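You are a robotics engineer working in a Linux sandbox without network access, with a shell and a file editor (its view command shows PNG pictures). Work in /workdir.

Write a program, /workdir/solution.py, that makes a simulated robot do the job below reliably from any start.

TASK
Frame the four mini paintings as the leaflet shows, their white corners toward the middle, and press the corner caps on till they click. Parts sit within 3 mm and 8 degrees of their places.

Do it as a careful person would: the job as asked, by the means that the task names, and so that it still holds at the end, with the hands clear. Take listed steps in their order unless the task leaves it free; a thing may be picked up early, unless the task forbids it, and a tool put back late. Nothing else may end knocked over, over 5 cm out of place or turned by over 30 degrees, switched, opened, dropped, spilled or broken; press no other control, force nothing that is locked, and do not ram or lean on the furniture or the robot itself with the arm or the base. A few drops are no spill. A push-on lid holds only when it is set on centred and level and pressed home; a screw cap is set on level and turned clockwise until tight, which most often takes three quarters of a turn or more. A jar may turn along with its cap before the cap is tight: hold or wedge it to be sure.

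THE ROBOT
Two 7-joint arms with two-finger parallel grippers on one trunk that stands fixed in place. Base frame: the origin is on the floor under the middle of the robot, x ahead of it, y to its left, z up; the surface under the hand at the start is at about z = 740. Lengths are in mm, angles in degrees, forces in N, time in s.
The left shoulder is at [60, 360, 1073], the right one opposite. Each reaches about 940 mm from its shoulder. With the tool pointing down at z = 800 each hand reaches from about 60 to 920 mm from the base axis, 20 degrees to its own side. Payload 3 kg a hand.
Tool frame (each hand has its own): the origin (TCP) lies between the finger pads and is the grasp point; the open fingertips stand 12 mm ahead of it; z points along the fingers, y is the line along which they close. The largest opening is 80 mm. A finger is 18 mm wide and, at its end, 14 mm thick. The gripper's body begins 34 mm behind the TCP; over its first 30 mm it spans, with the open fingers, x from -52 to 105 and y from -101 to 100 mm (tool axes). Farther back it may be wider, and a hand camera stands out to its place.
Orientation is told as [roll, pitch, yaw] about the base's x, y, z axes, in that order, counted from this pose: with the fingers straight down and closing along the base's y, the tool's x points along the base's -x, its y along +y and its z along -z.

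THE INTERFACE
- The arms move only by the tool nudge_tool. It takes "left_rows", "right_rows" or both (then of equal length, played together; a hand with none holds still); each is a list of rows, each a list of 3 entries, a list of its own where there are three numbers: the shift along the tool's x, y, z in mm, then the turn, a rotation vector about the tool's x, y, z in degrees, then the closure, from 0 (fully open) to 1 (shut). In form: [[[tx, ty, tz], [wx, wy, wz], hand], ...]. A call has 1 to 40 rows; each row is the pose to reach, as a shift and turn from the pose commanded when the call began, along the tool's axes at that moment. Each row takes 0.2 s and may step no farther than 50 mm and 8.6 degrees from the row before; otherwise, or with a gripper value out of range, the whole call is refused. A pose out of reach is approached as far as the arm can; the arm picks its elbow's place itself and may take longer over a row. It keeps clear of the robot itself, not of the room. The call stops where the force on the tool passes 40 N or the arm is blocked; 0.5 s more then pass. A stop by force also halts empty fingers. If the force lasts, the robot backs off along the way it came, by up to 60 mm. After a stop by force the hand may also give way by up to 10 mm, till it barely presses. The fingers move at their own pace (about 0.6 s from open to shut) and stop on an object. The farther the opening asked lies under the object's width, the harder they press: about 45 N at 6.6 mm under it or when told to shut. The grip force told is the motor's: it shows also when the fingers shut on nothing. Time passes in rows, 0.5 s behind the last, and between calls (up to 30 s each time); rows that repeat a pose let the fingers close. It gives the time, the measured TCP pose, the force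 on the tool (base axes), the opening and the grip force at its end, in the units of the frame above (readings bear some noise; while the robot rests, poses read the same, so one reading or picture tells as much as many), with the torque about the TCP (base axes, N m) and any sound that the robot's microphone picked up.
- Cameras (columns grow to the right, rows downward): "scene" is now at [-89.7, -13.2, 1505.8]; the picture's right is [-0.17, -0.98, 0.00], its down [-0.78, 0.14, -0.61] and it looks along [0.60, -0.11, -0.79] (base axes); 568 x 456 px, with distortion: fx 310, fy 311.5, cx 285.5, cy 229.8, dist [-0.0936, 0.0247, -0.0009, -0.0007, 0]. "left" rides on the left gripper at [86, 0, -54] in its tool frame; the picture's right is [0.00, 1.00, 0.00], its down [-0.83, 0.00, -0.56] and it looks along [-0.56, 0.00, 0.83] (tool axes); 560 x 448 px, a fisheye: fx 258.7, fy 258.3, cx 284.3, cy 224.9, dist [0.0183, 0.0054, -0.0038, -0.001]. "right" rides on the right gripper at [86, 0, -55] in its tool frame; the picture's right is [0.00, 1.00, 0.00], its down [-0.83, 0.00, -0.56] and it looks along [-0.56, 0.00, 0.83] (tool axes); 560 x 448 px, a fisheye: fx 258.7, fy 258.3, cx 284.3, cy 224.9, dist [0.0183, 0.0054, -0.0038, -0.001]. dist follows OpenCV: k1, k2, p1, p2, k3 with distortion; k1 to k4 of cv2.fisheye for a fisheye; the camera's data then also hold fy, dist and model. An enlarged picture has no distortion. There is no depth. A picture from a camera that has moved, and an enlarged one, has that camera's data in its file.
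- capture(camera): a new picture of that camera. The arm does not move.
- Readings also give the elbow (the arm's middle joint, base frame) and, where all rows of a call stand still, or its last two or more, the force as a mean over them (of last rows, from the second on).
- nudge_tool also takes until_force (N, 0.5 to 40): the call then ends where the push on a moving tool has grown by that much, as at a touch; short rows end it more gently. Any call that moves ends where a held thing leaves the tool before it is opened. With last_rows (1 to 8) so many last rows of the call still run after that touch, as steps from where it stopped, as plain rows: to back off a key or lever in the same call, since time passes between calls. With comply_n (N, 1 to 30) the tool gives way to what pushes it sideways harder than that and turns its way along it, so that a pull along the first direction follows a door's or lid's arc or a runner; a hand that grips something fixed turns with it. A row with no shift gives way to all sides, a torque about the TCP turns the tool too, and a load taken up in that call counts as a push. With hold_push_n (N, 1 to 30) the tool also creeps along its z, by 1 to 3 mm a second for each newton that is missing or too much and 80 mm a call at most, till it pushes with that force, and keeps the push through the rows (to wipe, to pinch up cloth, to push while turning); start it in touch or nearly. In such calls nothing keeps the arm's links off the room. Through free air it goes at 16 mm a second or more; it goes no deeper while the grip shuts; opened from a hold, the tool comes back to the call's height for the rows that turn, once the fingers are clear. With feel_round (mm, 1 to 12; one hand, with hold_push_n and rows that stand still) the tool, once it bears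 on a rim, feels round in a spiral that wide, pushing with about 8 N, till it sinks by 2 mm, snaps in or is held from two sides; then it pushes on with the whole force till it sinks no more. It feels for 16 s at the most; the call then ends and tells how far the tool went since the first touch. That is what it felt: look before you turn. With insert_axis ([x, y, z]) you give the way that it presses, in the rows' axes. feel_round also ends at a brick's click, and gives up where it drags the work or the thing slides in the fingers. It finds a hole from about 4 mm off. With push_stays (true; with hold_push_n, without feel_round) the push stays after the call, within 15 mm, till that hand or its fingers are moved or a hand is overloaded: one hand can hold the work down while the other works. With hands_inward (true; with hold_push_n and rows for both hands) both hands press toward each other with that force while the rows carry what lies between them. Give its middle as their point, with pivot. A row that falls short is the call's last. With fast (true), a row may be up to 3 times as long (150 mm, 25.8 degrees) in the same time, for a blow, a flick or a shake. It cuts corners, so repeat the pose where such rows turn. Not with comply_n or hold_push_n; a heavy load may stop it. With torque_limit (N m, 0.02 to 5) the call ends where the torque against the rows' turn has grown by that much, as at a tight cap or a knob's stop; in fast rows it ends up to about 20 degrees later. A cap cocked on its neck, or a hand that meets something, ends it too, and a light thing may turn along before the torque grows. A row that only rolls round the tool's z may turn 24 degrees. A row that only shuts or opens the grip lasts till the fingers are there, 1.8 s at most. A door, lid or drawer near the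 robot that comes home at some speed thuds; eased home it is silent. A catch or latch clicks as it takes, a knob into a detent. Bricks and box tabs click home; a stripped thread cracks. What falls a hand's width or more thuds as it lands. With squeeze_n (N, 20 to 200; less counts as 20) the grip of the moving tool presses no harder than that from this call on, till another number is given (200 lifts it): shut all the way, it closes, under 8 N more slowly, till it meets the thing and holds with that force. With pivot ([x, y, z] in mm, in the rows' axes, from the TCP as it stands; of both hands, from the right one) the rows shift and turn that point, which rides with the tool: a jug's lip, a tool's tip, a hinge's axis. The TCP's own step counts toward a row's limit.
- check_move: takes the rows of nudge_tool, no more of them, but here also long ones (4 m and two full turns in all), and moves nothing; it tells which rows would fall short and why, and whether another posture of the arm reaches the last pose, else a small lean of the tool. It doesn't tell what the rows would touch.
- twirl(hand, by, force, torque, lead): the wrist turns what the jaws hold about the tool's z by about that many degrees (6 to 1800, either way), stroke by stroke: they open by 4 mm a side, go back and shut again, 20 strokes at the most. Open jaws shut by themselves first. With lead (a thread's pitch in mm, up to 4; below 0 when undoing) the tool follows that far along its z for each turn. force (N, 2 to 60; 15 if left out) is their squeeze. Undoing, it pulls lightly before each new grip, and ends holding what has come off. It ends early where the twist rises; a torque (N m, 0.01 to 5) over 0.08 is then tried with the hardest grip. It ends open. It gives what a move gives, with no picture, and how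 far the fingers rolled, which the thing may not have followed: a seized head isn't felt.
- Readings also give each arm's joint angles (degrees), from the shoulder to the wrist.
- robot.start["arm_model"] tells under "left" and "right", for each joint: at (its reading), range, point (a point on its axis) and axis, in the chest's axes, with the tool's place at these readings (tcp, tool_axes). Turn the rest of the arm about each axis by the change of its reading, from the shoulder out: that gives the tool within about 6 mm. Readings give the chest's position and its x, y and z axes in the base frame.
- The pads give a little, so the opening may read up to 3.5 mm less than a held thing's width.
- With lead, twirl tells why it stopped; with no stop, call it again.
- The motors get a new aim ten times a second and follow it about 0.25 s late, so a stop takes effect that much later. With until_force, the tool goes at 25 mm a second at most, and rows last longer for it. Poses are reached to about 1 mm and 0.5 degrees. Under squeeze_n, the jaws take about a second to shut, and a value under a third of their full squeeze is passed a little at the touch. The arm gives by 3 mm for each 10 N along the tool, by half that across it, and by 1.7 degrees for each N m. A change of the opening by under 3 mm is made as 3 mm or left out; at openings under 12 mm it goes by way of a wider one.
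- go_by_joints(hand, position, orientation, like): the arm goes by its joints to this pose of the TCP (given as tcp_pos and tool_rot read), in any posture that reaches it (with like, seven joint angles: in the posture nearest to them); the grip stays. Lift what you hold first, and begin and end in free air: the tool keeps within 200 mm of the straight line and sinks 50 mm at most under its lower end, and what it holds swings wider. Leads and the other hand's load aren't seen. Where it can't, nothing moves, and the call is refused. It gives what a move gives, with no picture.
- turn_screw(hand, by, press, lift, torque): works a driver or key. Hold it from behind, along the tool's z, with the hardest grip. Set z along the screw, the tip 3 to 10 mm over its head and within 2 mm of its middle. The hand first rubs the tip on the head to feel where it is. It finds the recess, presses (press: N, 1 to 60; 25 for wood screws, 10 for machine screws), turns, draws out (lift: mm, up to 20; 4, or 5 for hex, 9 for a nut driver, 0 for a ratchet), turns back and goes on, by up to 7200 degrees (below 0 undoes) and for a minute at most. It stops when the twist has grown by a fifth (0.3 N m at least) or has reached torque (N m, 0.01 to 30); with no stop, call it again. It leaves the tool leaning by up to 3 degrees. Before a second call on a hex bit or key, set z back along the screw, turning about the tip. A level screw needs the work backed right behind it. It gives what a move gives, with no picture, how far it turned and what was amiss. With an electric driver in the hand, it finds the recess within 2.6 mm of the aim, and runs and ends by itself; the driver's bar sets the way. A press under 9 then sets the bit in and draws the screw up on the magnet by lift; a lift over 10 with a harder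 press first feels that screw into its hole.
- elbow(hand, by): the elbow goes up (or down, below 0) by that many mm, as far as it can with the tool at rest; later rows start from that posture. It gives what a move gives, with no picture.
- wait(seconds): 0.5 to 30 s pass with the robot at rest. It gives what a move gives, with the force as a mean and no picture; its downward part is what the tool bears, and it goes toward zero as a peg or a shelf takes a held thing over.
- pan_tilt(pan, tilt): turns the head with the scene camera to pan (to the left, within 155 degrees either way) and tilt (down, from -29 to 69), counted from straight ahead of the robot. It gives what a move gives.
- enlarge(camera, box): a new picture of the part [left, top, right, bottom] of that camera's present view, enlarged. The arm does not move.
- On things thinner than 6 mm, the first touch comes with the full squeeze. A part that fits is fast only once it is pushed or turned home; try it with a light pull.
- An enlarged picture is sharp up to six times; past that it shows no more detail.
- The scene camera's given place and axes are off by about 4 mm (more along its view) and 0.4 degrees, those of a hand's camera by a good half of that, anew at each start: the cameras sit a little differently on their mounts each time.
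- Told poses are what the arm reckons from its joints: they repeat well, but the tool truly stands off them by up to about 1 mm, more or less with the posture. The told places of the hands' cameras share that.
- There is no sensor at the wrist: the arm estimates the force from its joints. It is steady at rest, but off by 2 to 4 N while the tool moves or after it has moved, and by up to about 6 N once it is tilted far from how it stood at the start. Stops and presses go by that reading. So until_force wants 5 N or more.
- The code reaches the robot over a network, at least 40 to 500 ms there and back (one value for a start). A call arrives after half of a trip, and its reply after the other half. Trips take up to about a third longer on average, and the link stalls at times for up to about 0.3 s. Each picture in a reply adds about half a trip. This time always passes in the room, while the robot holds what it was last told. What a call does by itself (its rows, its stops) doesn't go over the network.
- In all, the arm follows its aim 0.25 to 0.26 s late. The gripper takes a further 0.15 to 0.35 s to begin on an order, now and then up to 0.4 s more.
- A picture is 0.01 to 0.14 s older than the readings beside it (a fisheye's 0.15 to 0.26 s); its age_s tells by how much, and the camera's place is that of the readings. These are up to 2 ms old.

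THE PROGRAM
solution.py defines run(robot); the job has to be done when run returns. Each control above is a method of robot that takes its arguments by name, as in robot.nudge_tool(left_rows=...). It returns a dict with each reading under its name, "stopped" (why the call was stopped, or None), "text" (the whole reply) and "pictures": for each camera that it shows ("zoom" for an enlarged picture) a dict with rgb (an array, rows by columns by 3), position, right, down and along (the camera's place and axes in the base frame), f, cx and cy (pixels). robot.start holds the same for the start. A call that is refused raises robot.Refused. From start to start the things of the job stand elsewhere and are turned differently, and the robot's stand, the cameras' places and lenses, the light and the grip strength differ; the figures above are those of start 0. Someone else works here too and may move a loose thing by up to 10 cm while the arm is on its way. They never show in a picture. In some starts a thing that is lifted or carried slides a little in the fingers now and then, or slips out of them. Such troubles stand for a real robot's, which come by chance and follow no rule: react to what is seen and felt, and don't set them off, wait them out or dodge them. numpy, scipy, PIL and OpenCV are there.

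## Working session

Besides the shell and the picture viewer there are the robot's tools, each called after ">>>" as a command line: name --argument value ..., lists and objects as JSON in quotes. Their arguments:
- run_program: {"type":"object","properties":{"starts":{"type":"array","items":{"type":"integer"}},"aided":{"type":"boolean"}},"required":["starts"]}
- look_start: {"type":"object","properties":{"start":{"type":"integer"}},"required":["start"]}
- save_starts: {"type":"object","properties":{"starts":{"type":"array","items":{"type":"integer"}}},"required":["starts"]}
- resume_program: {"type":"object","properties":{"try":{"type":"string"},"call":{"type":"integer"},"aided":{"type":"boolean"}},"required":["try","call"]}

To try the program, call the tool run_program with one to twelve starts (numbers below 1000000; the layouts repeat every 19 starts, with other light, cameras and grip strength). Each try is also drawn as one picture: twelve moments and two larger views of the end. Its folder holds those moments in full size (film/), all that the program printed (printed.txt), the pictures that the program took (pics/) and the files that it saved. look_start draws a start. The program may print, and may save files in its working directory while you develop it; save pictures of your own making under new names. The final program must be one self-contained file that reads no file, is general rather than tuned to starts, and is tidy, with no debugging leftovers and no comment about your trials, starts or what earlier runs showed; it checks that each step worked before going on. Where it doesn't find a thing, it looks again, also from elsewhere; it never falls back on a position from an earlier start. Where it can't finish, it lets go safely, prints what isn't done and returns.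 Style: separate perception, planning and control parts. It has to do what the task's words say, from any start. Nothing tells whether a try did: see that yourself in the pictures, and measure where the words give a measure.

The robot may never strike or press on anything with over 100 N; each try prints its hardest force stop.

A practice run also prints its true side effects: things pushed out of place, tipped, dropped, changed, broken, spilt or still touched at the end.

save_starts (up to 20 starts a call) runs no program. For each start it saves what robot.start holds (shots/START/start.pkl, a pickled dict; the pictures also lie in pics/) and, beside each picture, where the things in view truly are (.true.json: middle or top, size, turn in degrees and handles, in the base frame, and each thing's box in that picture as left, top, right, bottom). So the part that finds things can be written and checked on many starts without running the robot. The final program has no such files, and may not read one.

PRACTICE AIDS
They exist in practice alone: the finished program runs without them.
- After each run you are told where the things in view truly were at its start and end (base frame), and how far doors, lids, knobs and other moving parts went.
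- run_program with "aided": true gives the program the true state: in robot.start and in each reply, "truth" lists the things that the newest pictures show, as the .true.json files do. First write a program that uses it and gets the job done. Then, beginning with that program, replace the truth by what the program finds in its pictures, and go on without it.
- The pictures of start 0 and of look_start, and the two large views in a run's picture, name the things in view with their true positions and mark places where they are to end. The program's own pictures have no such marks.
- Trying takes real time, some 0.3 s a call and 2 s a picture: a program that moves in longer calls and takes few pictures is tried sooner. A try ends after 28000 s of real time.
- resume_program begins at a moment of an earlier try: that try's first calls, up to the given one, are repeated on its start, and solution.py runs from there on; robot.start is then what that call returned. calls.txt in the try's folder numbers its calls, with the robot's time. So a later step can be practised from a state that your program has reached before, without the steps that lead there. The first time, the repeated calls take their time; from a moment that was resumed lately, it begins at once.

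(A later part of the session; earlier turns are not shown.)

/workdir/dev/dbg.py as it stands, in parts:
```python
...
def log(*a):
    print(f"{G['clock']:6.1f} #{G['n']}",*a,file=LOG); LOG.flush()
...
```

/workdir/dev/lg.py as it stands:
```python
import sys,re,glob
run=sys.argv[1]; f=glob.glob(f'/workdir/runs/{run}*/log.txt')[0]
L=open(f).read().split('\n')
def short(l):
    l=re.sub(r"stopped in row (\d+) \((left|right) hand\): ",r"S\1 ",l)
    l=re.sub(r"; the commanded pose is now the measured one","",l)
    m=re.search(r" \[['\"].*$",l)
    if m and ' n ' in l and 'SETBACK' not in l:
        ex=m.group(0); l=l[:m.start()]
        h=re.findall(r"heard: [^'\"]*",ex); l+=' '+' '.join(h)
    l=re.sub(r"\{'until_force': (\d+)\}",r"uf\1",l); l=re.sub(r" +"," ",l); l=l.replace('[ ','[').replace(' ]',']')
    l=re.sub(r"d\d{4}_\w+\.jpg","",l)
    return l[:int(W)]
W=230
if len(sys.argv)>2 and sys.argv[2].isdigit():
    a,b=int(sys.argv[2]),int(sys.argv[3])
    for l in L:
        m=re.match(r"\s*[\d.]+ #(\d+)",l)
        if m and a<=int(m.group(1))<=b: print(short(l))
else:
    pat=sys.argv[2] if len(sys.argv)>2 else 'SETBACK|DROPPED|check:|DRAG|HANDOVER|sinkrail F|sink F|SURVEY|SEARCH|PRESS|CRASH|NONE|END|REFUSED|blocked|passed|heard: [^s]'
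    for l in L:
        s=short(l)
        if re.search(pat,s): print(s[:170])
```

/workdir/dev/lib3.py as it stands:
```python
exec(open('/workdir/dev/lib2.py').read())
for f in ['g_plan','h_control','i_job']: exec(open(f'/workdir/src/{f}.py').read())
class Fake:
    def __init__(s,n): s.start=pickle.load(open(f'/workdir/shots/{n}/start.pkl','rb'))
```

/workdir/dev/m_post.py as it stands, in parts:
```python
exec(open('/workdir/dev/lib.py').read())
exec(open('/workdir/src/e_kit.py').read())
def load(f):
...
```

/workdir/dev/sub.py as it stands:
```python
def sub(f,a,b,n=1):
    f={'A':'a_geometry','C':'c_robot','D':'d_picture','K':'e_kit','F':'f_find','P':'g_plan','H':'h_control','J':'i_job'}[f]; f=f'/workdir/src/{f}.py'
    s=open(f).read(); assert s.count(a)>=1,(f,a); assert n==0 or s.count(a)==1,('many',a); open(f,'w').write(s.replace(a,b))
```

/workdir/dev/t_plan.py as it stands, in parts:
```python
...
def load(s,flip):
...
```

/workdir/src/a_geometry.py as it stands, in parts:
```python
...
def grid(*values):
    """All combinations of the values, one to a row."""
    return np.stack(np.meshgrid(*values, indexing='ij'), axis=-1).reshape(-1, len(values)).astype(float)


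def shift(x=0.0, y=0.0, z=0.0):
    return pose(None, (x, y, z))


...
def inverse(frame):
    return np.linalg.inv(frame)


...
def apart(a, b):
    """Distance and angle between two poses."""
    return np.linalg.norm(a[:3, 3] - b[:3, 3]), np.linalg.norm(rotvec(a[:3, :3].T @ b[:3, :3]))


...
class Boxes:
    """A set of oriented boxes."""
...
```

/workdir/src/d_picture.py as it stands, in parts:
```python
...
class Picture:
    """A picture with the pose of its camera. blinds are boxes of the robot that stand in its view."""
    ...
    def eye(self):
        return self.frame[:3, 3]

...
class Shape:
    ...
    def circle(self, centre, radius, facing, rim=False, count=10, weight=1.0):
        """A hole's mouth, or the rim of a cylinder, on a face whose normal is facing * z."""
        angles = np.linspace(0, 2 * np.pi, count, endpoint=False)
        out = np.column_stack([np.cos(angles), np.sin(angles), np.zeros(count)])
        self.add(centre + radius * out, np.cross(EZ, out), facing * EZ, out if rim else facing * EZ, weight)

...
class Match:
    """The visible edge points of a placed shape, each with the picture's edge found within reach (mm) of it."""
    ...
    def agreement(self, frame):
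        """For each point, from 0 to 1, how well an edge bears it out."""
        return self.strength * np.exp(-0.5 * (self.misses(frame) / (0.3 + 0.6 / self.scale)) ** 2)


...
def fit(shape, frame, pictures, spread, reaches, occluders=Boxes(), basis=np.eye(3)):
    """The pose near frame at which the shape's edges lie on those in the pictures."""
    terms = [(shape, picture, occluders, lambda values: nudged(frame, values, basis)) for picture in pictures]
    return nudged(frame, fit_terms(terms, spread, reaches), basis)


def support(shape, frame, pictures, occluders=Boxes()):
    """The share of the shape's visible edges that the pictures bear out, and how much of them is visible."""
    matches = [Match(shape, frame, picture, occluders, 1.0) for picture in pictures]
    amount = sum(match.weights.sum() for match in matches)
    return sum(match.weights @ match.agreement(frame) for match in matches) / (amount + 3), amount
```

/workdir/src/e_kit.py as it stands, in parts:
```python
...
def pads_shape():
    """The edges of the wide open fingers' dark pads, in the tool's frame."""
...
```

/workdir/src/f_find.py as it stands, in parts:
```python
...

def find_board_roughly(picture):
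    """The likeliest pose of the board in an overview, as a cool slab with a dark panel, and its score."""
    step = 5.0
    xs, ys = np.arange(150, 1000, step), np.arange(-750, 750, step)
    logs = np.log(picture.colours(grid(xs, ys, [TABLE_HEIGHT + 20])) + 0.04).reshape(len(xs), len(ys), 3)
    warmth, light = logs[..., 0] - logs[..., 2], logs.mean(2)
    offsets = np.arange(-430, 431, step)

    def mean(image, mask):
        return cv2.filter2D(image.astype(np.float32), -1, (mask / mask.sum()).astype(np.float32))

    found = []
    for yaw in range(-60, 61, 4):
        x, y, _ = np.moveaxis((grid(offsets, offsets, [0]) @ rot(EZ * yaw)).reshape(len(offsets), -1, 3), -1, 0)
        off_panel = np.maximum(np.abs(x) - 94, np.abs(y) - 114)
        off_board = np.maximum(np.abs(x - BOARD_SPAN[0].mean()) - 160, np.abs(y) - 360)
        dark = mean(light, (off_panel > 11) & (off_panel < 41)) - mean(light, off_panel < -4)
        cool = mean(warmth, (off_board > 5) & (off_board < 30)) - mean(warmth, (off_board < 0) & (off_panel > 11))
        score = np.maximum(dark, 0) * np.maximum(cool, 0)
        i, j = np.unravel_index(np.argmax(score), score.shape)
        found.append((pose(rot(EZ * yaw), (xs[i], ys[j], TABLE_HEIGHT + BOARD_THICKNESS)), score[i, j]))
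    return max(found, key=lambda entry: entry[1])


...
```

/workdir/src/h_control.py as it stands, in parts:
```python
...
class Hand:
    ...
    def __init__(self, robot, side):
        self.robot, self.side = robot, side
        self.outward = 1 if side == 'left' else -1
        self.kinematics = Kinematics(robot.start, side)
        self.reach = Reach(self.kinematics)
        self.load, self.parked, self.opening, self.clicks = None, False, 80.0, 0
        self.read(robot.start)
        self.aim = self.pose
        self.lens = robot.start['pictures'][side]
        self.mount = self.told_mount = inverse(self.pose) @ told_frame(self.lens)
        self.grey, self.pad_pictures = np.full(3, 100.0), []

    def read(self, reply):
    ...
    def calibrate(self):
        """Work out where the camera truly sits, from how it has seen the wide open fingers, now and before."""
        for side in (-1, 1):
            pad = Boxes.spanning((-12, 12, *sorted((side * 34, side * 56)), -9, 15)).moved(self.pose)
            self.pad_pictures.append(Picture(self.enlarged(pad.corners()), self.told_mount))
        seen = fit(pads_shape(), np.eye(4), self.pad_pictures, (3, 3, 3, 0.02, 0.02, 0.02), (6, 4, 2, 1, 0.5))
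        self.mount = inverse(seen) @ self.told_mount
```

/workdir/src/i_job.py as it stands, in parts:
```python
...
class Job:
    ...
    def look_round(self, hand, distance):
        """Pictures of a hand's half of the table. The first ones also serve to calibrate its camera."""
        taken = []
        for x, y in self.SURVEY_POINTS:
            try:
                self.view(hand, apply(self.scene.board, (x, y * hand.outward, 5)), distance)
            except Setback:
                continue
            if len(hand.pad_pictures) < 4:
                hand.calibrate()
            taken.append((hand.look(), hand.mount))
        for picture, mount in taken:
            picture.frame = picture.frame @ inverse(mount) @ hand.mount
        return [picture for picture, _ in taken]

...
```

View /workdir/runs/016_start47/film.png

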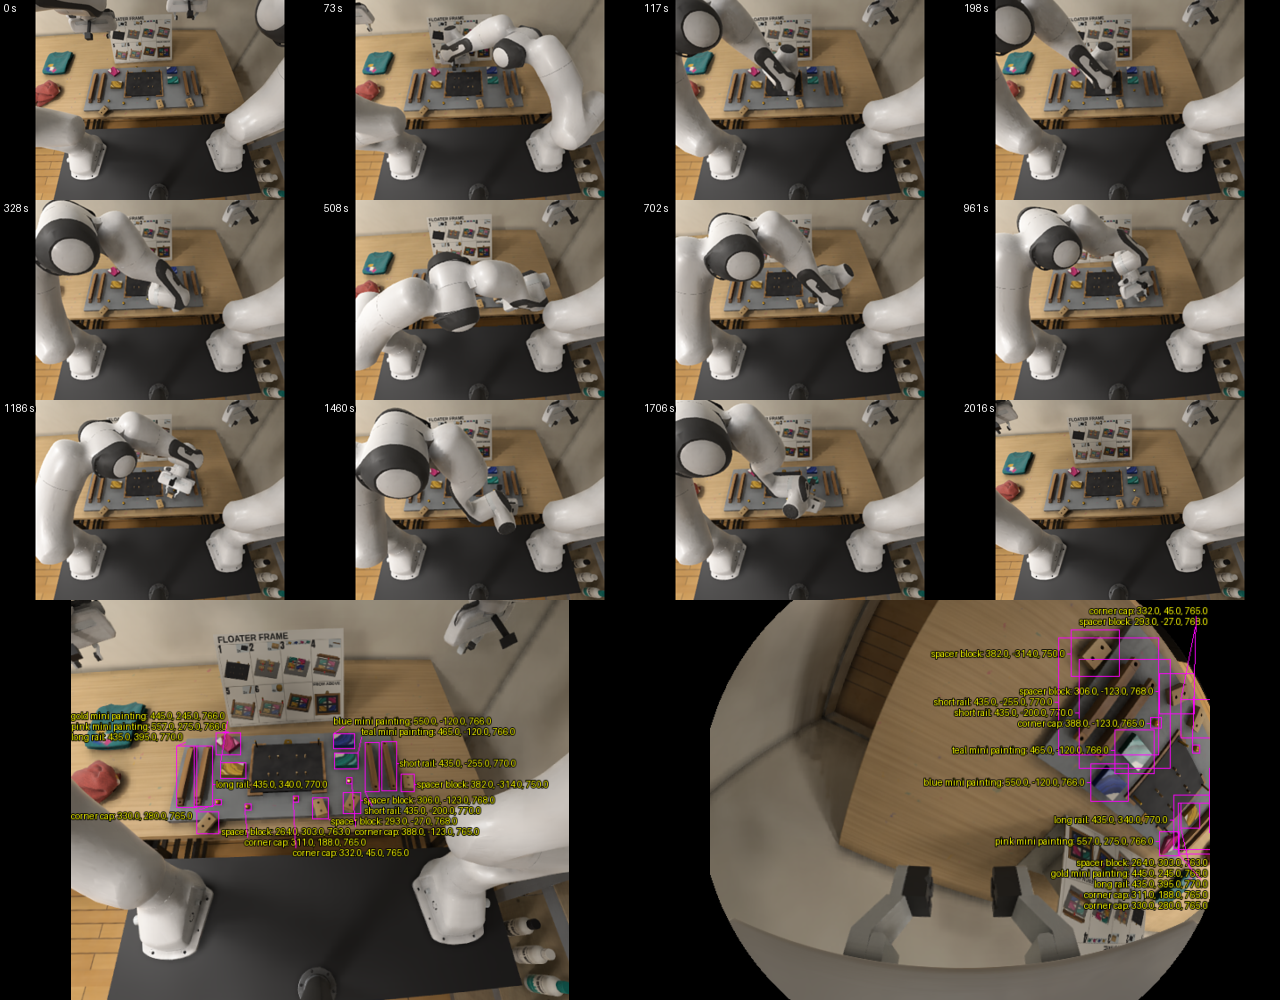

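```bash
cd /workdir && ls runs/016_start47/pics | head -40; cat src/d_picture.py; grep -h "^.*board \[.*mounts" runs/0*/log.txt | cut -c1-140 | awk '{$1="";$2="";print}' | sort | uniq | head -40
```

```text
000_left.json
000_left.png
000_right.json
000_right.png
000_scene.json
000_scene.png
006_zoom.json
006_zoom.png
007_zoom.json
007_zoom.png
008_left.json
008_left.png
011_zoom.json
011_zoom.png
012_zoom.json
012_zoom.png
013_left.json
013_left.png
016_left.json
016_left.png
020_left.json
020_left.png
026_zoom.json
026_zoom.png
027_zoom.json
027_zoom.png
028_right.json
028_right.png
031_zoom.json
031_zoom.png
032_zoom.json
032_zoom.png
033_right.json
033_right.png
037_right.json
037_right.png
040_right.json
040_right.png
044_right.json
044_right.png


# ======================================================================================
# Perception: pictures, and fitting outlines to their edges
# ======================================================================================

def told_frame(shot):
    """The pose that the robot tells for the camera of a picture."""
    told = np.column_stack([shot['right'], shot['down'], shot['along']])
    return pose(Rotation.from_matrix(told).as_matrix(), shot['position'])


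class Picture:
    """A picture with the pose of its camera. blinds are boxes of the robot that stand in its view."""

    FAINT = 0.022
    DIRECTIONS = 8

    def __init__(self, shot, frame=None, blinds=Boxes(), grey=(100.0, 100.0, 100.0)):
        self.frame = told_frame(shot) if frame is None else frame
        self.rgb = shot['rgb'].astype(np.float32)
        self.size = np.array(self.rgb.shape[1::-1])
        self.focal = np.array([shot['f'], shot.get('fy', shot['f'])])
        self.centre = np.array([shot['cx'], shot['cy']])
        self.model, self.dist = shot.get('model'), shot.get('dist')
        self.blinds, self.grey = blinds, np.array(grey)
        self._blurred = {}

    @property
    def eye(self):
        return self.frame[:3, 3]

    def correct(self, change):
        self.frame, self.blinds = change @ self.frame, self.blinds.moved(change)

    def project(self, points):
        """The pixel of each point, and whether it lies in the picture."""
        local = (np.asarray(points) - self.eye) @ self.frame[:3, :3]
        x, y, z = local[..., 0], local[..., 1], local[..., 2]
        if self.model == 'fisheye':
            radius = np.hypot(x, y) + 1e-9
            angle = np.arctan2(radius, z)
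            scale = angle * np.polyval([*self.dist[::-1], 1.0], angle * angle) / radius
            u, v, ahead = x * scale, y * scale, angle < 1.05
        else:
            ahead = z > 0.3 * np.hypot(x, y)
            z = np.maximum(z, 1.0)
            u, v = x / z, y / z
            if self.model:
                k1, k2, p1, p2, k3 = self.dist
                r2 = np.minimum(u * u + v * v, 4.0)
                scale = 1 + r2 * (k1 + r2 * (k2 + r2 * k3))
                u, v = (u * scale + 2 * p1 * u * v + p2 * (r2 + 2 * u * u),
                        v * scale + p1 * (r2 + 2 * v * v) + 2 * p2 * u * v)
        pixels = np.stack([u, v], axis=-1) * self.focal + self.centre
        return pixels, ahead & np.all((pixels > 3) & (pixels < self.size - 4), axis=-1)

    def shows(self, points, *occluders):
        seen = self.project(points)[1]
        for boxes in (self.blinds, *occluders):
            seen &= ~boxes.hide(self.eye, points)
        return seen

    def sample(self, pixels, blur=0.6):
        """The colours at an array of pixels."""
        if blur not in self._blurred:
            self._blurred[blur] = cv2.GaussianBlur(self.rgb, (0, 0), blur)
        flat = np.asarray(pixels, np.float32).reshape(-1, 2)
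        padded = np.resize(flat, (len(flat) // 1024 + 1, 1024, 2))
        colours = cv2.remap(self._blurred[blur], padded, None, cv2.INTER_LINEAR, borderMode=cv2.BORDER_REPLICATE)
        return colours.reshape(-1, 3)[:len(flat)].reshape(*np.shape(pixels)[:-1], 3)

    def colours(self, points, blur=0.6):
        """The colours at points in the room, balanced so that the work board is (1, 1, 1)."""
        return self.sample(self.project(points)[0], blur) / self.grey

    @classmethod
    def edge_strength(cls, slope, slant, colour):
        """From 0 to 1, how clear an edge is, given the change of colour per pixel across and along it."""
        contrast = np.maximum(slope - 1.2 * slant, 0) / (np.linalg.norm(colour, axis=-1) + 30)
        return contrast ** 2 / (contrast ** 2 + cls.FAINT ** 2)

    @cached_property
    def edge_maps(self):
        """For each direction and pixel, how clearly an edge runs that way nearby."""
        smooth = cv2.GaussianBlur(self.rgb, (0, 0), 0.7)
        down, right = np.gradient(smooth, axis=(0, 1))
        maps = []
        for angle in np.arange(self.DIRECTIONS) * np.pi / self.DIRECTIONS:
            c, s = np.float32(np.cos(angle)), np.float32(np.sin(angle))
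            slope, slant = np.linalg.norm(c * down - s * right, axis=2), np.linalg.norm(c * right + s * down, axis=2)
            strength = cv2.GaussianBlur(self.edge_strength(slope, slant, smooth), (0, 0), 0.8)
            maps.append(cv2.dilate(strength, np.ones((3, 3))))
        return np.array(maps)

    @cached_property
    def spot_map(self):
        """For each pixel, how clearly a small dark spot lies nearby."""
        light = np.log(cv2.GaussianBlur(self.rgb.mean(2), (0, 0), 0.7) + 4)
        lines = [np.ones((1, 15)), np.ones((15, 1)), np.eye(11), np.eye(11)[::-1]]
        depth = np.min([cv2.morphologyEx(light, cv2.MORPH_BLACKHAT, line.astype(np.uint8)) for line in lines], axis=0)
        return cv2.dilate(np.clip(depth / 0.4 - 0.2, 0, 1), np.ones((5, 5)))

    def cells(self, pixels):
        return tuple(np.moveaxis(np.clip(np.rint(pixels).astype(int), 0, self.size - 1), -1, 0)[::-1])

    def dark_spots(self, points):
        return self.spot_map[self.cells(self.project(points)[0])]

    def edges(self, points, tangents):
        """How clearly an edge runs near each point along its tangent."""
        pixels = self.project(points)[0]
        along = self.project(points + tangents)[0] - pixels
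        way = np.rint(np.arctan2(along[..., 1], along[..., 0]) / np.pi * self.DIRECTIONS).astype(int)
        return self.edge_maps[(way % self.DIRECTIONS, *self.cells(pixels))]


class Shape:
    """What shows of a thing: sharp edges, turned surfaces, and the solids that hide them."""

    def __init__(self, solids=Boxes()):
        self.solids = solids
        self.points, self.tangents = np.empty((2, 0, 3))
        self.normals = np.empty((0, 2, 3))
        self.weights = np.empty(0)
        self.turned, self.holes = np.empty((0, 6)), np.empty((0, 4))

    def add(self, points, tangents, first, second, weight):
        points, tangents, first, second = np.broadcast_arrays(points, tangents, first, second)
        self.points = np.vstack([self.points, points])
        self.tangents = np.vstack([self.tangents, tangents])
        self.normals = np.vstack([self.normals, np.stack([first, second], axis=1)])
        self.weights = np.append(self.weights, np.full(len(points), weight))

    def line(self, start, end, first, second=None, step=3.0, weight=1.0):
        """An edge between the faces with the normals first and second."""
        start, end = np.array(start, float), np.array(end, float)
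        count = max(2, round(np.linalg.norm(end - start) / step))
        points = start + ((np.arange(count) + 0.5) / count)[:, None] * (end - start)
        self.add(points, unit(end - start), first, first if second is None else second, weight)

    def box(self, span, step=3.0, weight=1.0, skip=()):
        """The edges of a box, but for those of the faces (axis, side) in skip."""
        span = np.reshape(span, (3, 2))
        for along in range(3):
            a, b = (along + 1) % 3, (along + 2) % 3
            for i, j in itertools.product((0, 1), repeat=2):
                if (a, i) not in skip and (b, j) not in skip:
                    ends = np.zeros((2, 3))
                    ends[:, along], ends[:, a], ends[:, b] = span[along], span[a, i], span[b, j]
                    self.line(*ends, np.eye(3)[a] * (2 * i - 1), np.eye(3)[b] * (2 * j - 1), step, weight)

    def circle(self, centre, radius, facing, rim=False, count=10, weight=1.0):
        """A hole's mouth, or the rim of a cylinder, on a face whose normal is facing * z."""
        angles = np.linspace(0, 2 * np.pi, count, endpoint=False)
        out = np.column_stack([np.cos(angles), np.sin(angles), np.zeros(count)])
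        self.add(centre + radius * out, np.cross(EZ, out), facing * EZ, out if rim else facing * EZ, weight)

    def hole(self, centre, radius, facing):
        self.circle(centre, radius, facing)
        self.holes = np.vstack([self.holes, (*centre, facing)])

    def lathe(self, x, y, radii, heights, slopes=0.0):
        """A surface turned about an upright axis; slopes are the angles of its normals above the level."""
        rows = np.column_stack(np.broadcast_arrays(x, y, radii, heights, np.cos(np.radians(slopes)),
                                                   np.sin(np.radians(slopes))))
        self.turned = np.vstack([self.turned, rows])

    def outline(self, eye):
        """The points, tangents and weights of the edges that face an eye (in the shape's own frame)."""
        facing = np.einsum('nkj,nj->nk', self.normals, unit(eye - self.points)).max(1) > 0.08
        found = [(self.points[facing], self.tangents[facing], self.weights[facing])]
        x, y, radius, z, outward, upward = self.turned.T
        cosine = (radius - upward * (eye[2] - z) / outward) / (np.hypot(eye[0] - x, eye[1] - y) + 1e-6)
        for side in (-1, 1):
            angle = np.arctan2(eye[1] - y, eye[0] - x) + side * np.arccos(np.clip(cosine, -1, 1))
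            points = np.column_stack([x + radius * np.cos(angle), y + radius * np.sin(angle), z])
            normals = np.column_stack([outward * np.cos(angle), outward * np.sin(angle), upward])
            real = np.abs(cosine) < 1
            found.append((points[real], unit(np.cross(normals, eye - points))[real], np.ones(real.sum())))
        points, tangents, weights = map(np.concatenate, zip(*found))
        clear = ~self.solids.grown(-0.6).hide(eye, points)
        return points[clear], tangents[clear], weights[clear]


class Match:
    """The visible edge points of a placed shape, each with the picture's edge found within reach (mm) of it."""

    def __init__(self, shape, frame, picture, occluders, reach):
        local, tangents, weights = shape.outline(apply(inverse(frame), picture.eye))
        seen = picture.shows(apply(frame, local), occluders)
        self.picture, self.local, self.tangents, self.weights = picture, local[seen], tangents[seen], weights[seen]
        points, tangents = apply(frame, self.local), self.tangents @ frame[:3, :3].T
        pixels = picture.project(points)[0]
        along = picture.project(points + tangents)[0] - pixels
        self.across = unit(along)[:, ::-1] * (1, -1)
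        sideways = picture.project(points + unit(np.cross(tangents, points - picture.eye)))[0] - pixels
        self.scale = np.abs(np.sum(sideways * self.across, axis=1)) + 1e-6
        self.pixels = self.found = pixels
        self.strength = np.zeros(len(points))
        if len(points):
            self._search(unit(along), max(2.0, reach * np.median(self.scale)))

    def _search(self, along, reach):
        step = 1 if reach < 14 else 2 if reach < 28 else 4
        offsets = np.arange(-(reach // step) - 2, reach // step + 3) * step
        line = self.pixels[:, None] + offsets[:, None] * self.across[:, None]
        length = max(1.5 * step, min(4.0, 0.5 * np.median(self.scale)))
        before, middle, after = (self.picture.sample(line + k * length * along[:, None], 0.6 * step)
                                 for k in (-1, 0, 1))
        mean = (before + middle + after) / 3
        slope = np.linalg.norm(mean[:, 2:] - mean[:, :-2], axis=2) / 2
        slant = np.linalg.norm(after - before, axis=2)[:, 1:-1] / (2 * length / step)
        left, peak, right = slope[:, :-2], slope[:, 1:-1], slope[:, 2:]
        strength = Picture.edge_strength(slope, slant, mean[:, 1:-1])[:, 1:-1] * ((peak >= left) & (peak > right))
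        pick = np.arange(len(line)), np.argmax(strength * np.exp(-1.2 * (offsets[2:-2] / reach) ** 2), axis=1)
        fine = (left - right)[pick] / np.minimum(2 * (left - 2 * peak + right)[pick], -1e-6)
        self.found = self.pixels + (offsets[2:-2][pick[1]] + step * np.clip(fine, -0.5, 0.5))[:, None] * self.across
        self.strength = strength[pick]

    def misses(self, frame):
        """How far (mm) each point lies off its edge when the shape is at frame."""
        pixels = self.picture.project(apply(frame, self.local))[0]
        return np.sum((pixels - self.found) * self.across, axis=1) / self.scale

    def agreement(self, frame):
        """For each point, from 0 to 1, how well an edge bears it out."""
        return self.strength * np.exp(-0.5 * (self.misses(frame) / (0.3 + 0.6 / self.scale)) ** 2)


def fit_terms(terms, spread, reaches):
    """Least squares for parameters that are zero give or take spread.

    Each term is (shape, picture, occluders, place), where place(parameters) is the shape's pose.
    """
    spread = np.asarray(spread, float)
    values = np.zeros(len(spread))
    probes = np.diag(np.full(len(spread), 0.02))
    for reach in reaches:
        matches = [Match(shape, place(values), picture, occluders, reach) for shape, picture, occluders, place in terms]

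        def misses(at):
            return np.concatenate([match.misses(term[3](at)) for match, term in zip(matches, terms)])

        noise = np.concatenate([0.15 + 0.5 / match.scale for match in matches])
        trust = np.concatenate([match.strength * match.weights for match in matches]) / noise ** 2
        origin, base = values, misses(values)
        slopes = np.column_stack([(misses(values + probe) - base) / 0.02 for probe in probes])
        for softness in (1.0, 0.6, 0.4, 0.3):
            residual = base + slopes @ (values - origin)
            weight = 0.25 * trust / (1 + (residual / np.maximum(softness * reach, noise)) ** 2) ** 2
            normal = slopes.T @ (slopes * weight[:, None]) + np.diag(spread ** -2)
            values = values - np.linalg.solve(normal, slopes.T @ (weight * residual) + values / spread ** 2)
    return values


def nudged(frame, values, basis=np.eye(3)):
    """The pose shifted and turned about its own origin by six values along the axes of basis."""
    return pose(rot(basis @ values[3:6]) @ frame[:3, :3], frame[:3, 3] + basis @ values[:3])


def fit(shape, frame, pictures, spread, reaches, occluders=Boxes(), basis=np.eye(3)):
    """The pose near frame at which the shape's edges lie on those in the pictures."""
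    terms = [(shape, picture, occluders, lambda values: nudged(frame, values, basis)) for picture in pictures]
    return nudged(frame, fit_terms(terms, spread, reaches), basis)


def support(shape, frame, pictures, occluders=Boxes()):
    """The share of the shape's visible edges that the pictures bear out, and how much of them is visible."""
    matches = [Match(shape, frame, picture, occluders, 1.0) for picture in pictures]
    amount = sum(match.weights.sum() for match in matches)
    return sum(match.weights @ match.agreement(frame) for match in matches) / (amount + 3), amount
  board [448.5 17.9 757.1] -0.01 mounts [array([ 1.7, -0.5, -5.2]), array([ 2.8, 3.1, -0.1])]
  board [448.7 118.6 755.9] -0.04 mounts [array([ 1. , -0.3, -2.8]), array([1.4, 0. , 0.9])]
  board [448.7 118.9 756.1] 0.02 mounts [array([ 1. , -0.3, -2.8]), array([1.4, 0. , 0.9])]
  board [449.4 68.5 758.3] 0.02 mounts [array([-0.4, -0.3, -0.1]), array([-0.5, 2. , -1.3])]
  board [449.4 69.5 757.1] 0.11 mounts [array([-0.4, -0.3, -0.1]), array([-0.5, 2. , -1.3])]
  board [449.4 69.5 757.3] 0.08 mounts [array([-0.4, -0.3, -0.1]), array([-0.5, 2. , -1.3])]
  board [449.5 69.1 757.3] -0.03 mounts [array([-0.4, -0.3, -0.1]), array([-0.5, 2. , -1.3])]
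  board [449.7 69.5 757.2] 0.08 mounts [array([-0.4, -0.3, -0.1]), array([-0.5, 2. , -1.3])]
  board [450. 119.4 756.3] 0.13 mounts [array([-1.8, 1.9, 1.8]), array([-1.3, 3.9, -1.6])]
  board [450. 70.4 756.2] 0.14 mounts [array([-0. , -1.4, 0.4]), array([-1.1, -2.6, -3.2])]
  board [450.2 70.3 756.6] 0.11 mounts [array([-1. , -2.3, 1.1]), array([ 0.9, 0.7, -1.8])]
  board [450.3 119.5 756.7] 0.13 mounts [array([-1.8, 1.9, 1.8]), array([-1.3, 3.9, -1.6])]
  board [450.4 -31.5 756.6] -0.07 mounts [array([-0.9, -1.8, -1.7]), array([-0.4, 1.5, -5.5])]
  board [450.4 119.7 756.5] 0.13 mounts [array([-1.8, 1.9, 1.8]), array([-1.3, 3.9, -1.6])]
  board [450.4 119.7 756.7] 0.13 mounts [array([-1.8, 1.9, 1.8]), array([-1.3, 3.9, -1.6])]
  board [450.5 119.2 756.2] 0.12 mounts [array([-1.8, 1.9, 1.8]), array([-1.3, 3.9, -1.6])]
  board [450.9 120.3 755.6] 0.13 mounts [array([-1.8, 1.9, 1.8]), array([-1.3, 3.9, -1.6])]
  board [451.2 69.3 756.3] -0.09 mounts [array([-3. , -3. , -2.7]), array([2. , 0.3, 1.5])]
  board [499.2 70.7 757. ] 0.04 mounts [array([-1.4, 0.3, 1.4]), array([ 1.5, 3. , -1.5])]
  board [499.4 19.5 756.7] 0.1 mounts [array([-1.3, 0.1, 5.2]), array([ 0.9, 0.7, -4.6])]
  board [500.4 119.3 757.3] 0.1 mounts [array([1.7, 0.7, 5. ]), array([-0.3, 0.1, 3.2])]
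  board [500.5 -79.9 756.1] 0.15 mounts [array([-0.7, 0.2, 3.5]), array([ 2.4, 0.5, -5.6])]
  board [500.6 -79.8 755.9] 0.16 mounts [array([-0.7, 0.2, 3.5]), array([ 2.4, 0.5, -5.6])]
  board [500.6 -80.5 757.4] 0.01 mounts [array([ 1.6, -3. , -4.3]), array([-0.8, -1.7, 0.2])]
  board [501. -30.7 757. ] 0.04 mounts [array([1. , 3.8, 6.7]), array([-1. , 3.3, 1.6])]
  board [550.2 120.2 758.1] 0.03 mounts [array([-2.7, -1.2, 4.9]), array([-1.2, -0.8, -3.1])]
  board [598.7 69.1 756.9] -0.08 mounts [array([ 0.8, 2.6, -3.8]), array([-0.3, 0.6, -0.1])]
  board [698.8 -31.6 757.1] -0.07 mounts [array([ 0.4, 0.3, -0. ]), array([1.7, 1.7, 2.8])]
```

```bash
cd /workdir && cat runs/016_start47/pics/006_zoom.json; sed -n 1,14p runs/016_start47/calls.txt | cut -c1-200; cat > dev/t_pads.py <<'E'
exec(open('/workdir/dev/lib4.py').read())
import json,sys
from PIL import Image
def shot(path):
    d=json.load(open(path[:-4]+'.json')); d['rgb']=np.array(Image.open(path).convert('RGB')); return d
def draw(pic,items,gamma=0.5):
    im=(255*(pic.rgb[...,::-1]/255.)**gamma).astype(np.uint8).copy()
    for it in items:
        m=Match(it[0],it[1],pic,Boxes(),1.0)
        for uv,a in zip(m.pixels,m.agreement(it[1])):
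            cv2.circle(im,tuple((uv*16).astype(int)),24,(0,255,0) if a>0.4 else (0,0,255),-1,cv2.LINE_AA,4)
    return im
def pads(run):
    d=glob.glob(f'/workdir/runs/{run}*')[0]
    Z=sorted(glob.glob(d+'/pics/*_zoom.png'))[:8]
    return Z[:4],Z[4:]
E
```

```text
{"position": [389.7, 238.1, 1062.5], "right": [0.3457, 0.9384, 0.001], "down": [0.9359, -0.3448, 0.0711], "along": [0.067, -0.0236, -0.9975], "f": 1230.8, "cx": 895.8, "cy": -236.0, "age_s": 0.255}1 0.9 s check_move
2 3.2 s nudge_tool
3 3.3 s check_move
4 5.7 s nudge_tool
5 5.7 s enlarge
6 5.8 s enlarge
7 6.0 s capture
8 6.3 s check_move
9 7.4 s nudge_tool
10 7.5 s enlarge
11 7.6 s enlarge
12 7.8 s capture
13 8.0 s check_move
14 10.4 s nudge_tool
```

```bash
cd /workdir && cat > /tmp/t1.py <<'E'
exec(open('/workdir/dev/t_pads.py').read())
st=ld('016_start47',36,'state')
ims=[]
for h,off,Z in zip(st['hands'],([-3,-3,-2.7],[2,.3,1.5]),pads('016_start47')):
    told=h['mount']@shift(*-np.array(off)); print(told.round(2))
    P=[Picture(shot(z),told) for z in Z]
    seen=fit(pads_shape(),np.eye(4),P,(3,3,3,.02,.02,.02),(6,4,2,1,.5)); print(seen[:3,3],support(pads_shape(),seen,P))
    ims+= [cv2.resize(draw(p,[(pads_shape(),seen)]),(400,400)) for p in P]
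    res=[]
    for s in grid([-4,0,4],[-4,0,4],[-4,0,4]):
        f=fit(pads_shape(),shift(*s),P,(3,3,3,.02,.02,.02),(3,2,1,.5)); res.append((round(support(pads_shape(),f,P)[0],2),f[:3,3].round(1).tolist()))
    print(sorted(res)[::-1][:8])
cv2.imwrite('/workdir/v/pads47.png',np.vstack([np.hstack(ims[:4]),np.hstack(ims[4:])]))
E
OMP_NUM_THREADS=1 python3 /tmp/t1.py
```

```text
[[ -0.    -0.83  -0.56  85.07]
 [  1.     0.    -0.    -1.74]
 [  0.    -0.56   0.83 -55.63]
 [  0.     0.     0.     1.  ]]
[-3.52  3.25  0.8 ] (np.float64(0.17335655616009105), np.float64(308.0))
[(np.float64(0.95), [1.2, -3.7, -5.9]), (np.float64(0.95), [1.2, -3.7, -5.9]), (np.float64(0.95), [1.2, -3.7, -5.9]), (np.float64(0.95), [1.2, -3.7, -5.9]), (np.float64(0.38), [-4.4, -8.6, -1.6]), (np.float64(0.34), [-2.8, 4.0, 1.6]), (np.float64(0.34), [-2.9, 4.0, 1.6]), (np.float64(0.32), [-2.6, 3.8, 1.8])]
[[ -0.    -0.83  -0.56  85.36]
 [  1.    -0.    -0.    -0.91]
 [  0.    -0.56   0.83 -54.13]
 [  0.     0.     0.     1.  ]]
[ 1.09 -2.   -1.08] (np.float64(0.9722419787852272), np.float64(308.0))
[(np.float64(0.97), [1.1, -2.0, -1.1]), (np.float64(0.97), [1.1, -2.0, -1.1]), (np.float64(0.97), [1.1, -2.0, -1.1]), (np.float64(0.97), [1.1, -2.0, -1.1]), (np.float64(0.97), [1.1, -2.0, -1.1]), (np.float64(0.97), [1.1, -2.0, -1.1]), (np.float64(0.97), [1.1, -2.0, -1.1]), (np.float64(0.97), [1.1, -2.0, -1.1])]
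```

View /workdir/v/pads47.png

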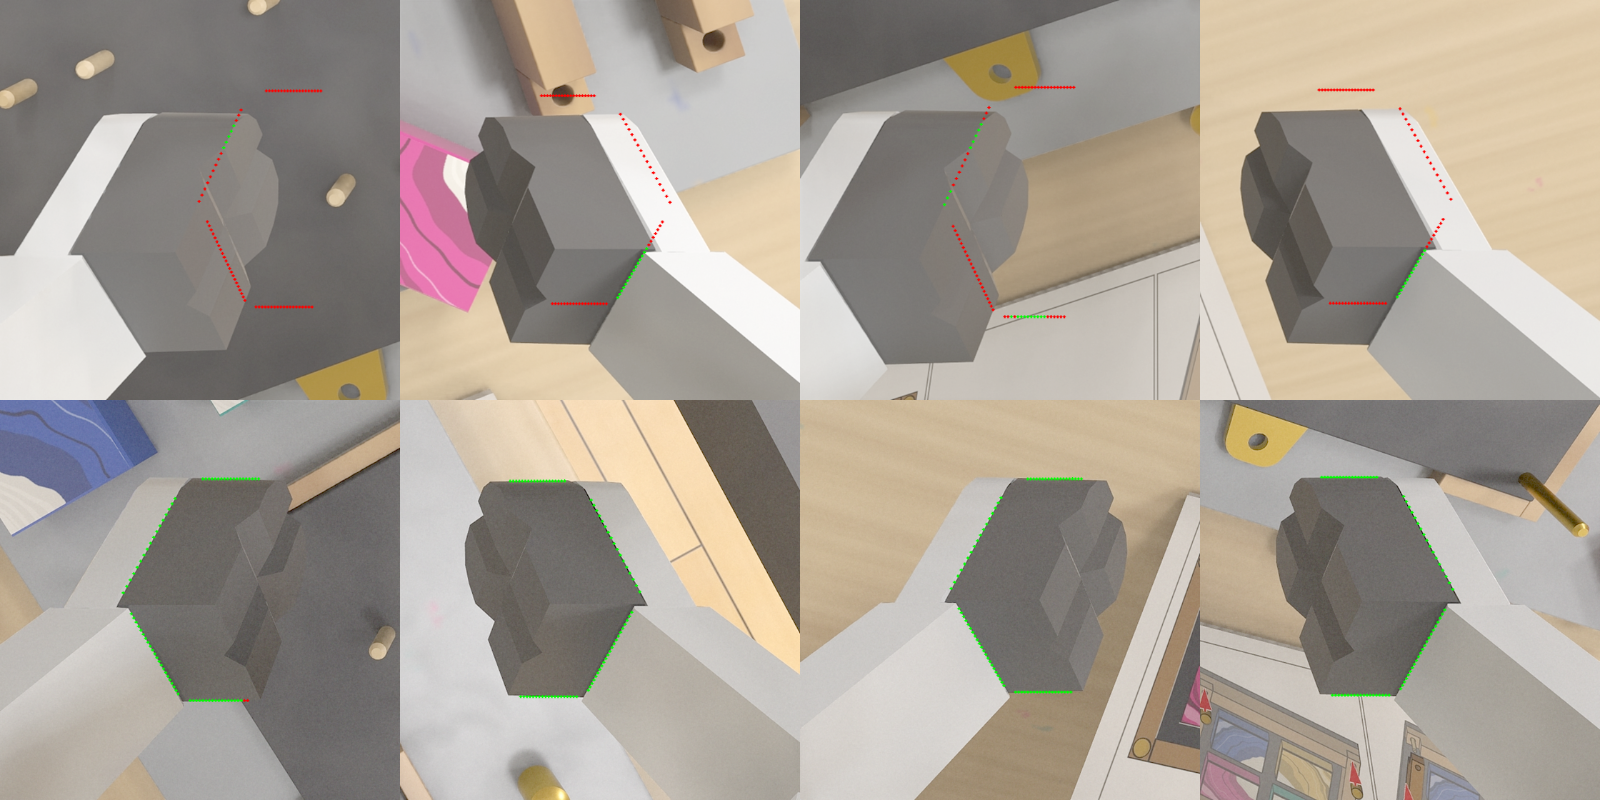

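```bash
cd /workdir && cat > /tmp/e3.py <<'E'
exec(open('/workdir/dev/sub.py').read())
sub('F','''def find_board_roughly(picture):''','''def find_pads(pictures):
    """Where pictures, posed in the tool's frame, show the pads of the wide open fingers, and how clearly."""
    found = []
    for step in sorted(grid(*[np.arange(-9, 10, 3)] * 3), key=np.linalg.norm)[:200]:
        frame = fit(PADS, shift(*step), pictures, (3, 3, 3, 0.02, 0.02, 0.02), (3, 2, 1, 0.5))
        found.append((frame, support(PADS, frame, pictures)[0]))
        if found[-1][1] > 0.7:
            break
    return max(found, key=lambda entry: entry[1])


def find_board_roughly(picture):''')
sub('H','''        seen = fit(pads_shape(), np.eye(4), self.pad_pictures, (3, 3, 3, 0.02, 0.02, 0.02), (6, 4, 2, 1, 0.5))
        self.mount = inverse(seen) @ self.told_mount
''','''        seen, score = find_pads(self.pad_pictures)
        self.mount = inverse(seen) @ self.told_mount
        self.calibrated = score > 0.7 and len(self.pad_pictures) >= 4
''')
sub('H','''        self.grey, self.pad_pictures = np.full(3, 100.0), []
''','''        self.grey, self.pad_pictures, self.calibrated = np.full(3, 100.0), [], False
''')
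sub('J','''            if len(hand.pad_pictures) < 4:
''','''            if not hand.calibrated:
''')
s=open('/workdir/src/e_kit.py').read()
s+='''

PADS = pads_shape()
'''
open('/workdir/src/e_kit.py','w').write(s)
E
python3 /tmp/e3.py; cat > /tmp/t2.py <<'E'
exec(open('/workdir/dev/t_pads.py').read())
import re,time
rng=np.random.default_rng(0)
for d in sorted(glob.glob('/workdir/runs/0*')):
    run=d.split('/')[-1]
    if run[:3] not in ('008','009','014','015','016'): continue
    L=[l for l in open(d+'/log.txt') if 'mounts' in l][0]
    offs=[np.array([float(v) for v in m.split(',')]) for m in re.findall(r'array\(\[([^\]]*)\]',L)]
    st=pickle.load(open(sorted(glob.glob(d+'/p*_state.pkl'))[0],'rb'))
    for h,off,Z in zip(st['hands'],offs,pads(run)):
        told=h['mount']@shift(*-off); S=[shot(z) for z in Z]
        t=time.process_time(); seen,sc=find_pads([Picture(s,told) for s in S]); t=time.process_time()-t
        s2,sc2=find_pads([Picture(s,told) for s in S[:2]])
        true=inverse(seen)@told; out=[]
        for k in range(4):
            e=rng.normal(size=3)*(3,3,6); tt=true@shift(*e); t0=time.process_time()
            s3,sc3=find_pads([Picture(s,tt) for s in S]); out.append(f"{np.linalg.norm(e):.0f}:{apart(inverse(s3)@tt,true)[0]:.1f}/{time.process_time()-t0:.1f}s")
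        print(run,f'{sc:.2f} {t:.1f}s diff {apart(true,h["mount"])[0]:.2f} two {sc2:.2f} {apart(s2,seen)[0]:.2f}',*out,flush=True)
E
OMP_NUM_THREADS=1 python3 /tmp/t2.py; python3 dev/lg.py 016_start47 SETBACK | awk '{$1="";$2="";print}' | sort | uniq -c | sort -rn | head
```

```text
008_start17 0.93 0.1s diff 0.01 two 0.88 0.02 4:0.0/0.1s 3:0.0/0.1s 6:0.0/0.2s 4:0.0/0.1s
008_start17 0.89 0.1s diff 0.01 two 0.88 0.01 10:0.0/0.9s 3:0.0/0.1s 3:0.0/0.1s 5:0.0/0.2s
009_start10 0.88 0.1s diff 0.01 two 0.87 0.01 5:0.0/0.1s 3:0.0/0.1s 3:0.0/0.1s 3:0.0/0.1s
009_start10 0.97 0.1s diff 0.00 two 0.97 0.00 5:0.0/0.1s 11:0.0/1.3s 5:0.0/0.1s 13:0.3/0.9s
009_start14 0.96 0.1s diff 0.00 two 0.93 0.02 7:0.0/0.2s 5:0.0/0.1s 5:0.0/0.1s 6:0.0/0.1s
009_start14 0.92 0.1s diff 0.02 two 0.90 0.06 11:0.0/0.8s 2:0.0/0.1s 7:0.0/0.3s 8:0.0/0.6s
009_start3 0.92 0.1s diff 0.00 two 0.88 0.03 11:0.0/0.3s 7:0.0/0.3s 6:0.0/0.1s 7:0.0/0.1s
009_start3 0.95 0.1s diff 0.00 two 0.93 0.01 6:0.0/0.1s 11:0.0/1.3s 5:0.0/0.1s 7:0.0/0.2s
009_start8 0.92 0.1s diff 0.01 two 0.89 0.01 8:0.0/0.1s 7:0.0/0.2s 6:0.0/0.1s 6:0.0/0.1s
009_start8 0.96 0.1s diff 0.00 two 0.96 0.02 8:0.0/0.4s 1:0.0/0.1s 9:0.0/0.8s 8:0.0/0.2s
014_start46 0.97 0.1s diff 0.00 two 0.95 0.02 3:0.0/0.1s 6:0.0/0.1s 6:0.0/0.1s 5:0.0/0.1s
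014_start46 0.95 0.1s diff 0.00 two 0.95 0.02 4:0.0/0.1s 9:0.0/0.2s 8:0.0/0.6s 3:0.0/0.1s
014_start51 0.95 0.1s diff 0.00 two 0.92 0.01 12:0.0/0.6s 7:0.0/0.1s 5:0.0/0.1s 9:0.0/0.1s
014_start51 0.94 0.1s diff 0.00 two 0.91 0.02 7:0.0/0.1s 8:0.0/0.4s 11:0.0/1.5s 9:0.0/0.1s
014_start52 0.96 0.1s diff 0.00 two 0.96 0.01 9:0.0/0.1s 4:0.0/0.1s 9:0.0/0.3s 7:0.4/0.1s
014_start52 0.91 0.0s diff 0.00 two 0.86 0.02 5:0.0/0.1s 3:0.0/0.1s 5:0.0/0.1s 10:0.0/0.2s
014_start53 0.95 0.1s diff 0.01 two 0.93 0.01 4:0.0/0.1s 7:0.0/0.2s 5:0.0/0.1s 7:0.0/0.1s
014_start53 0.95 0.1s diff 0.01 two 0.94 0.04 3:0.0/0.1s 9:0.0/0.9s 8:0.0/0.6s 4:0.0/0.1s
015_start38 0.95 0.1s diff 0.00 two 0.93 0.01 5:0.0/0.1s 15:0.0/3.5s 4:0.0/0.1s 5:0.0/0.2s
015_start38 0.89 0.1s diff 0.01 two 0.87 0.02 5:0.0/0.1s 11:0.2/0.1s 12:0.0/0.3s 12:0.0/0.2s
015_start39 0.96 0.1s diff 0.00 two 0.94 0.02 7:0.0/0.1s 6:0.0/0.1s 8:0.0/0.7s 4:0.0/0.1s
015_start39 0.92 0.1s diff 0.00 two 0.88 0.02 6:0.0/0.3s 3:0.0/0.1s 9:0.0/0.7s 4:0.0/0.1s
015_start40 0.95 0.1s diff 0.00 two 0.95 0.03 4:0.0/0.1s 7:0.0/0.1s 10:0.0/0.9s 5:0.0/0.1s
015_start40 0.94 0.1s diff 0.01 two 0.92 0.02 8:0.0/0.1s 5:0.0/0.1s 18:0.0/2.6s 7:0.0/0.1s
015_start42 0.90 0.1s diff 0.00 two 0.83 0.02 8:0.0/0.1s 7:0.0/0.2s 4:0.0/0.1s 6:0.0/0.1s
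015_start42 0.95 0.1s diff 0.01 two 0.94 0.01 5:0.0/0.1s 11:0.0/2.0s 2:0.0/0.1s 3:0.0/0.1s
016_start43 0.93 0.1s diff 0.01 two 0.90 0.01 8:0.0/0.3s 3:0.0/0.1s 4:0.0/0.1s 4:0.0/0.1s
016_start43 0.80 0.1s diff 0.02 two 0.80 0.26 4:0.1/0.1s 2:0.1/0.1s 6:0.1/0.1s 2:0.1/0.1s
016_start44 0.88 0.1s diff 0.01 two 0.82 0.08 8:0.0/0.1s 6:0.0/0.1s 5:0.0/0.1s 4:0.0/0.1s
016_start44 0.97 0.1s diff 0.00 two 0.96 0.00 11:0.0/0.9s 8:0.0/0.3s 5:0.0/0.1s 7:0.0/0.1s
016_start45 0.96 0.1s diff 0.02 two 0.94 0.05 9:0.0/0.1s 6:0.0/0.1s 5:0.0/0.1s 4:0.0/0.1s
016_start45 0.95 0.1s diff 0.00 two 0.92 0.02 8:0.0/0.2s 5:0.0/0.2s 7:0.0/0.1s 5:0.0/0.1s
016_start47 0.95 0.2s diff 10.65 two 0.92 0.01 6:0.0/0.1s 4:0.0/0.1s 3:0.0/0.1s 2:0.0/0.0s
016_start47 0.97 0.1s diff 0.00 two 0.96 0.01 6:0.0/0.1s 4:0.0/0.0s 11:0.0/1.1s 8:0.0/0.3s
    192   SETBACK the spot is not free ['assemble', 'advance', 'deliver', 'set_down']
     12   SETBACK no way there ['advance', 'deliver', 'set_down', 'travel']
      3   SETBACK the spot is not free ['run', 'do', 'let_go', 'set_down']
      1   SETBACK the part is not where it was ['assemble', 'advance', 'fetch', 'inspect']
```

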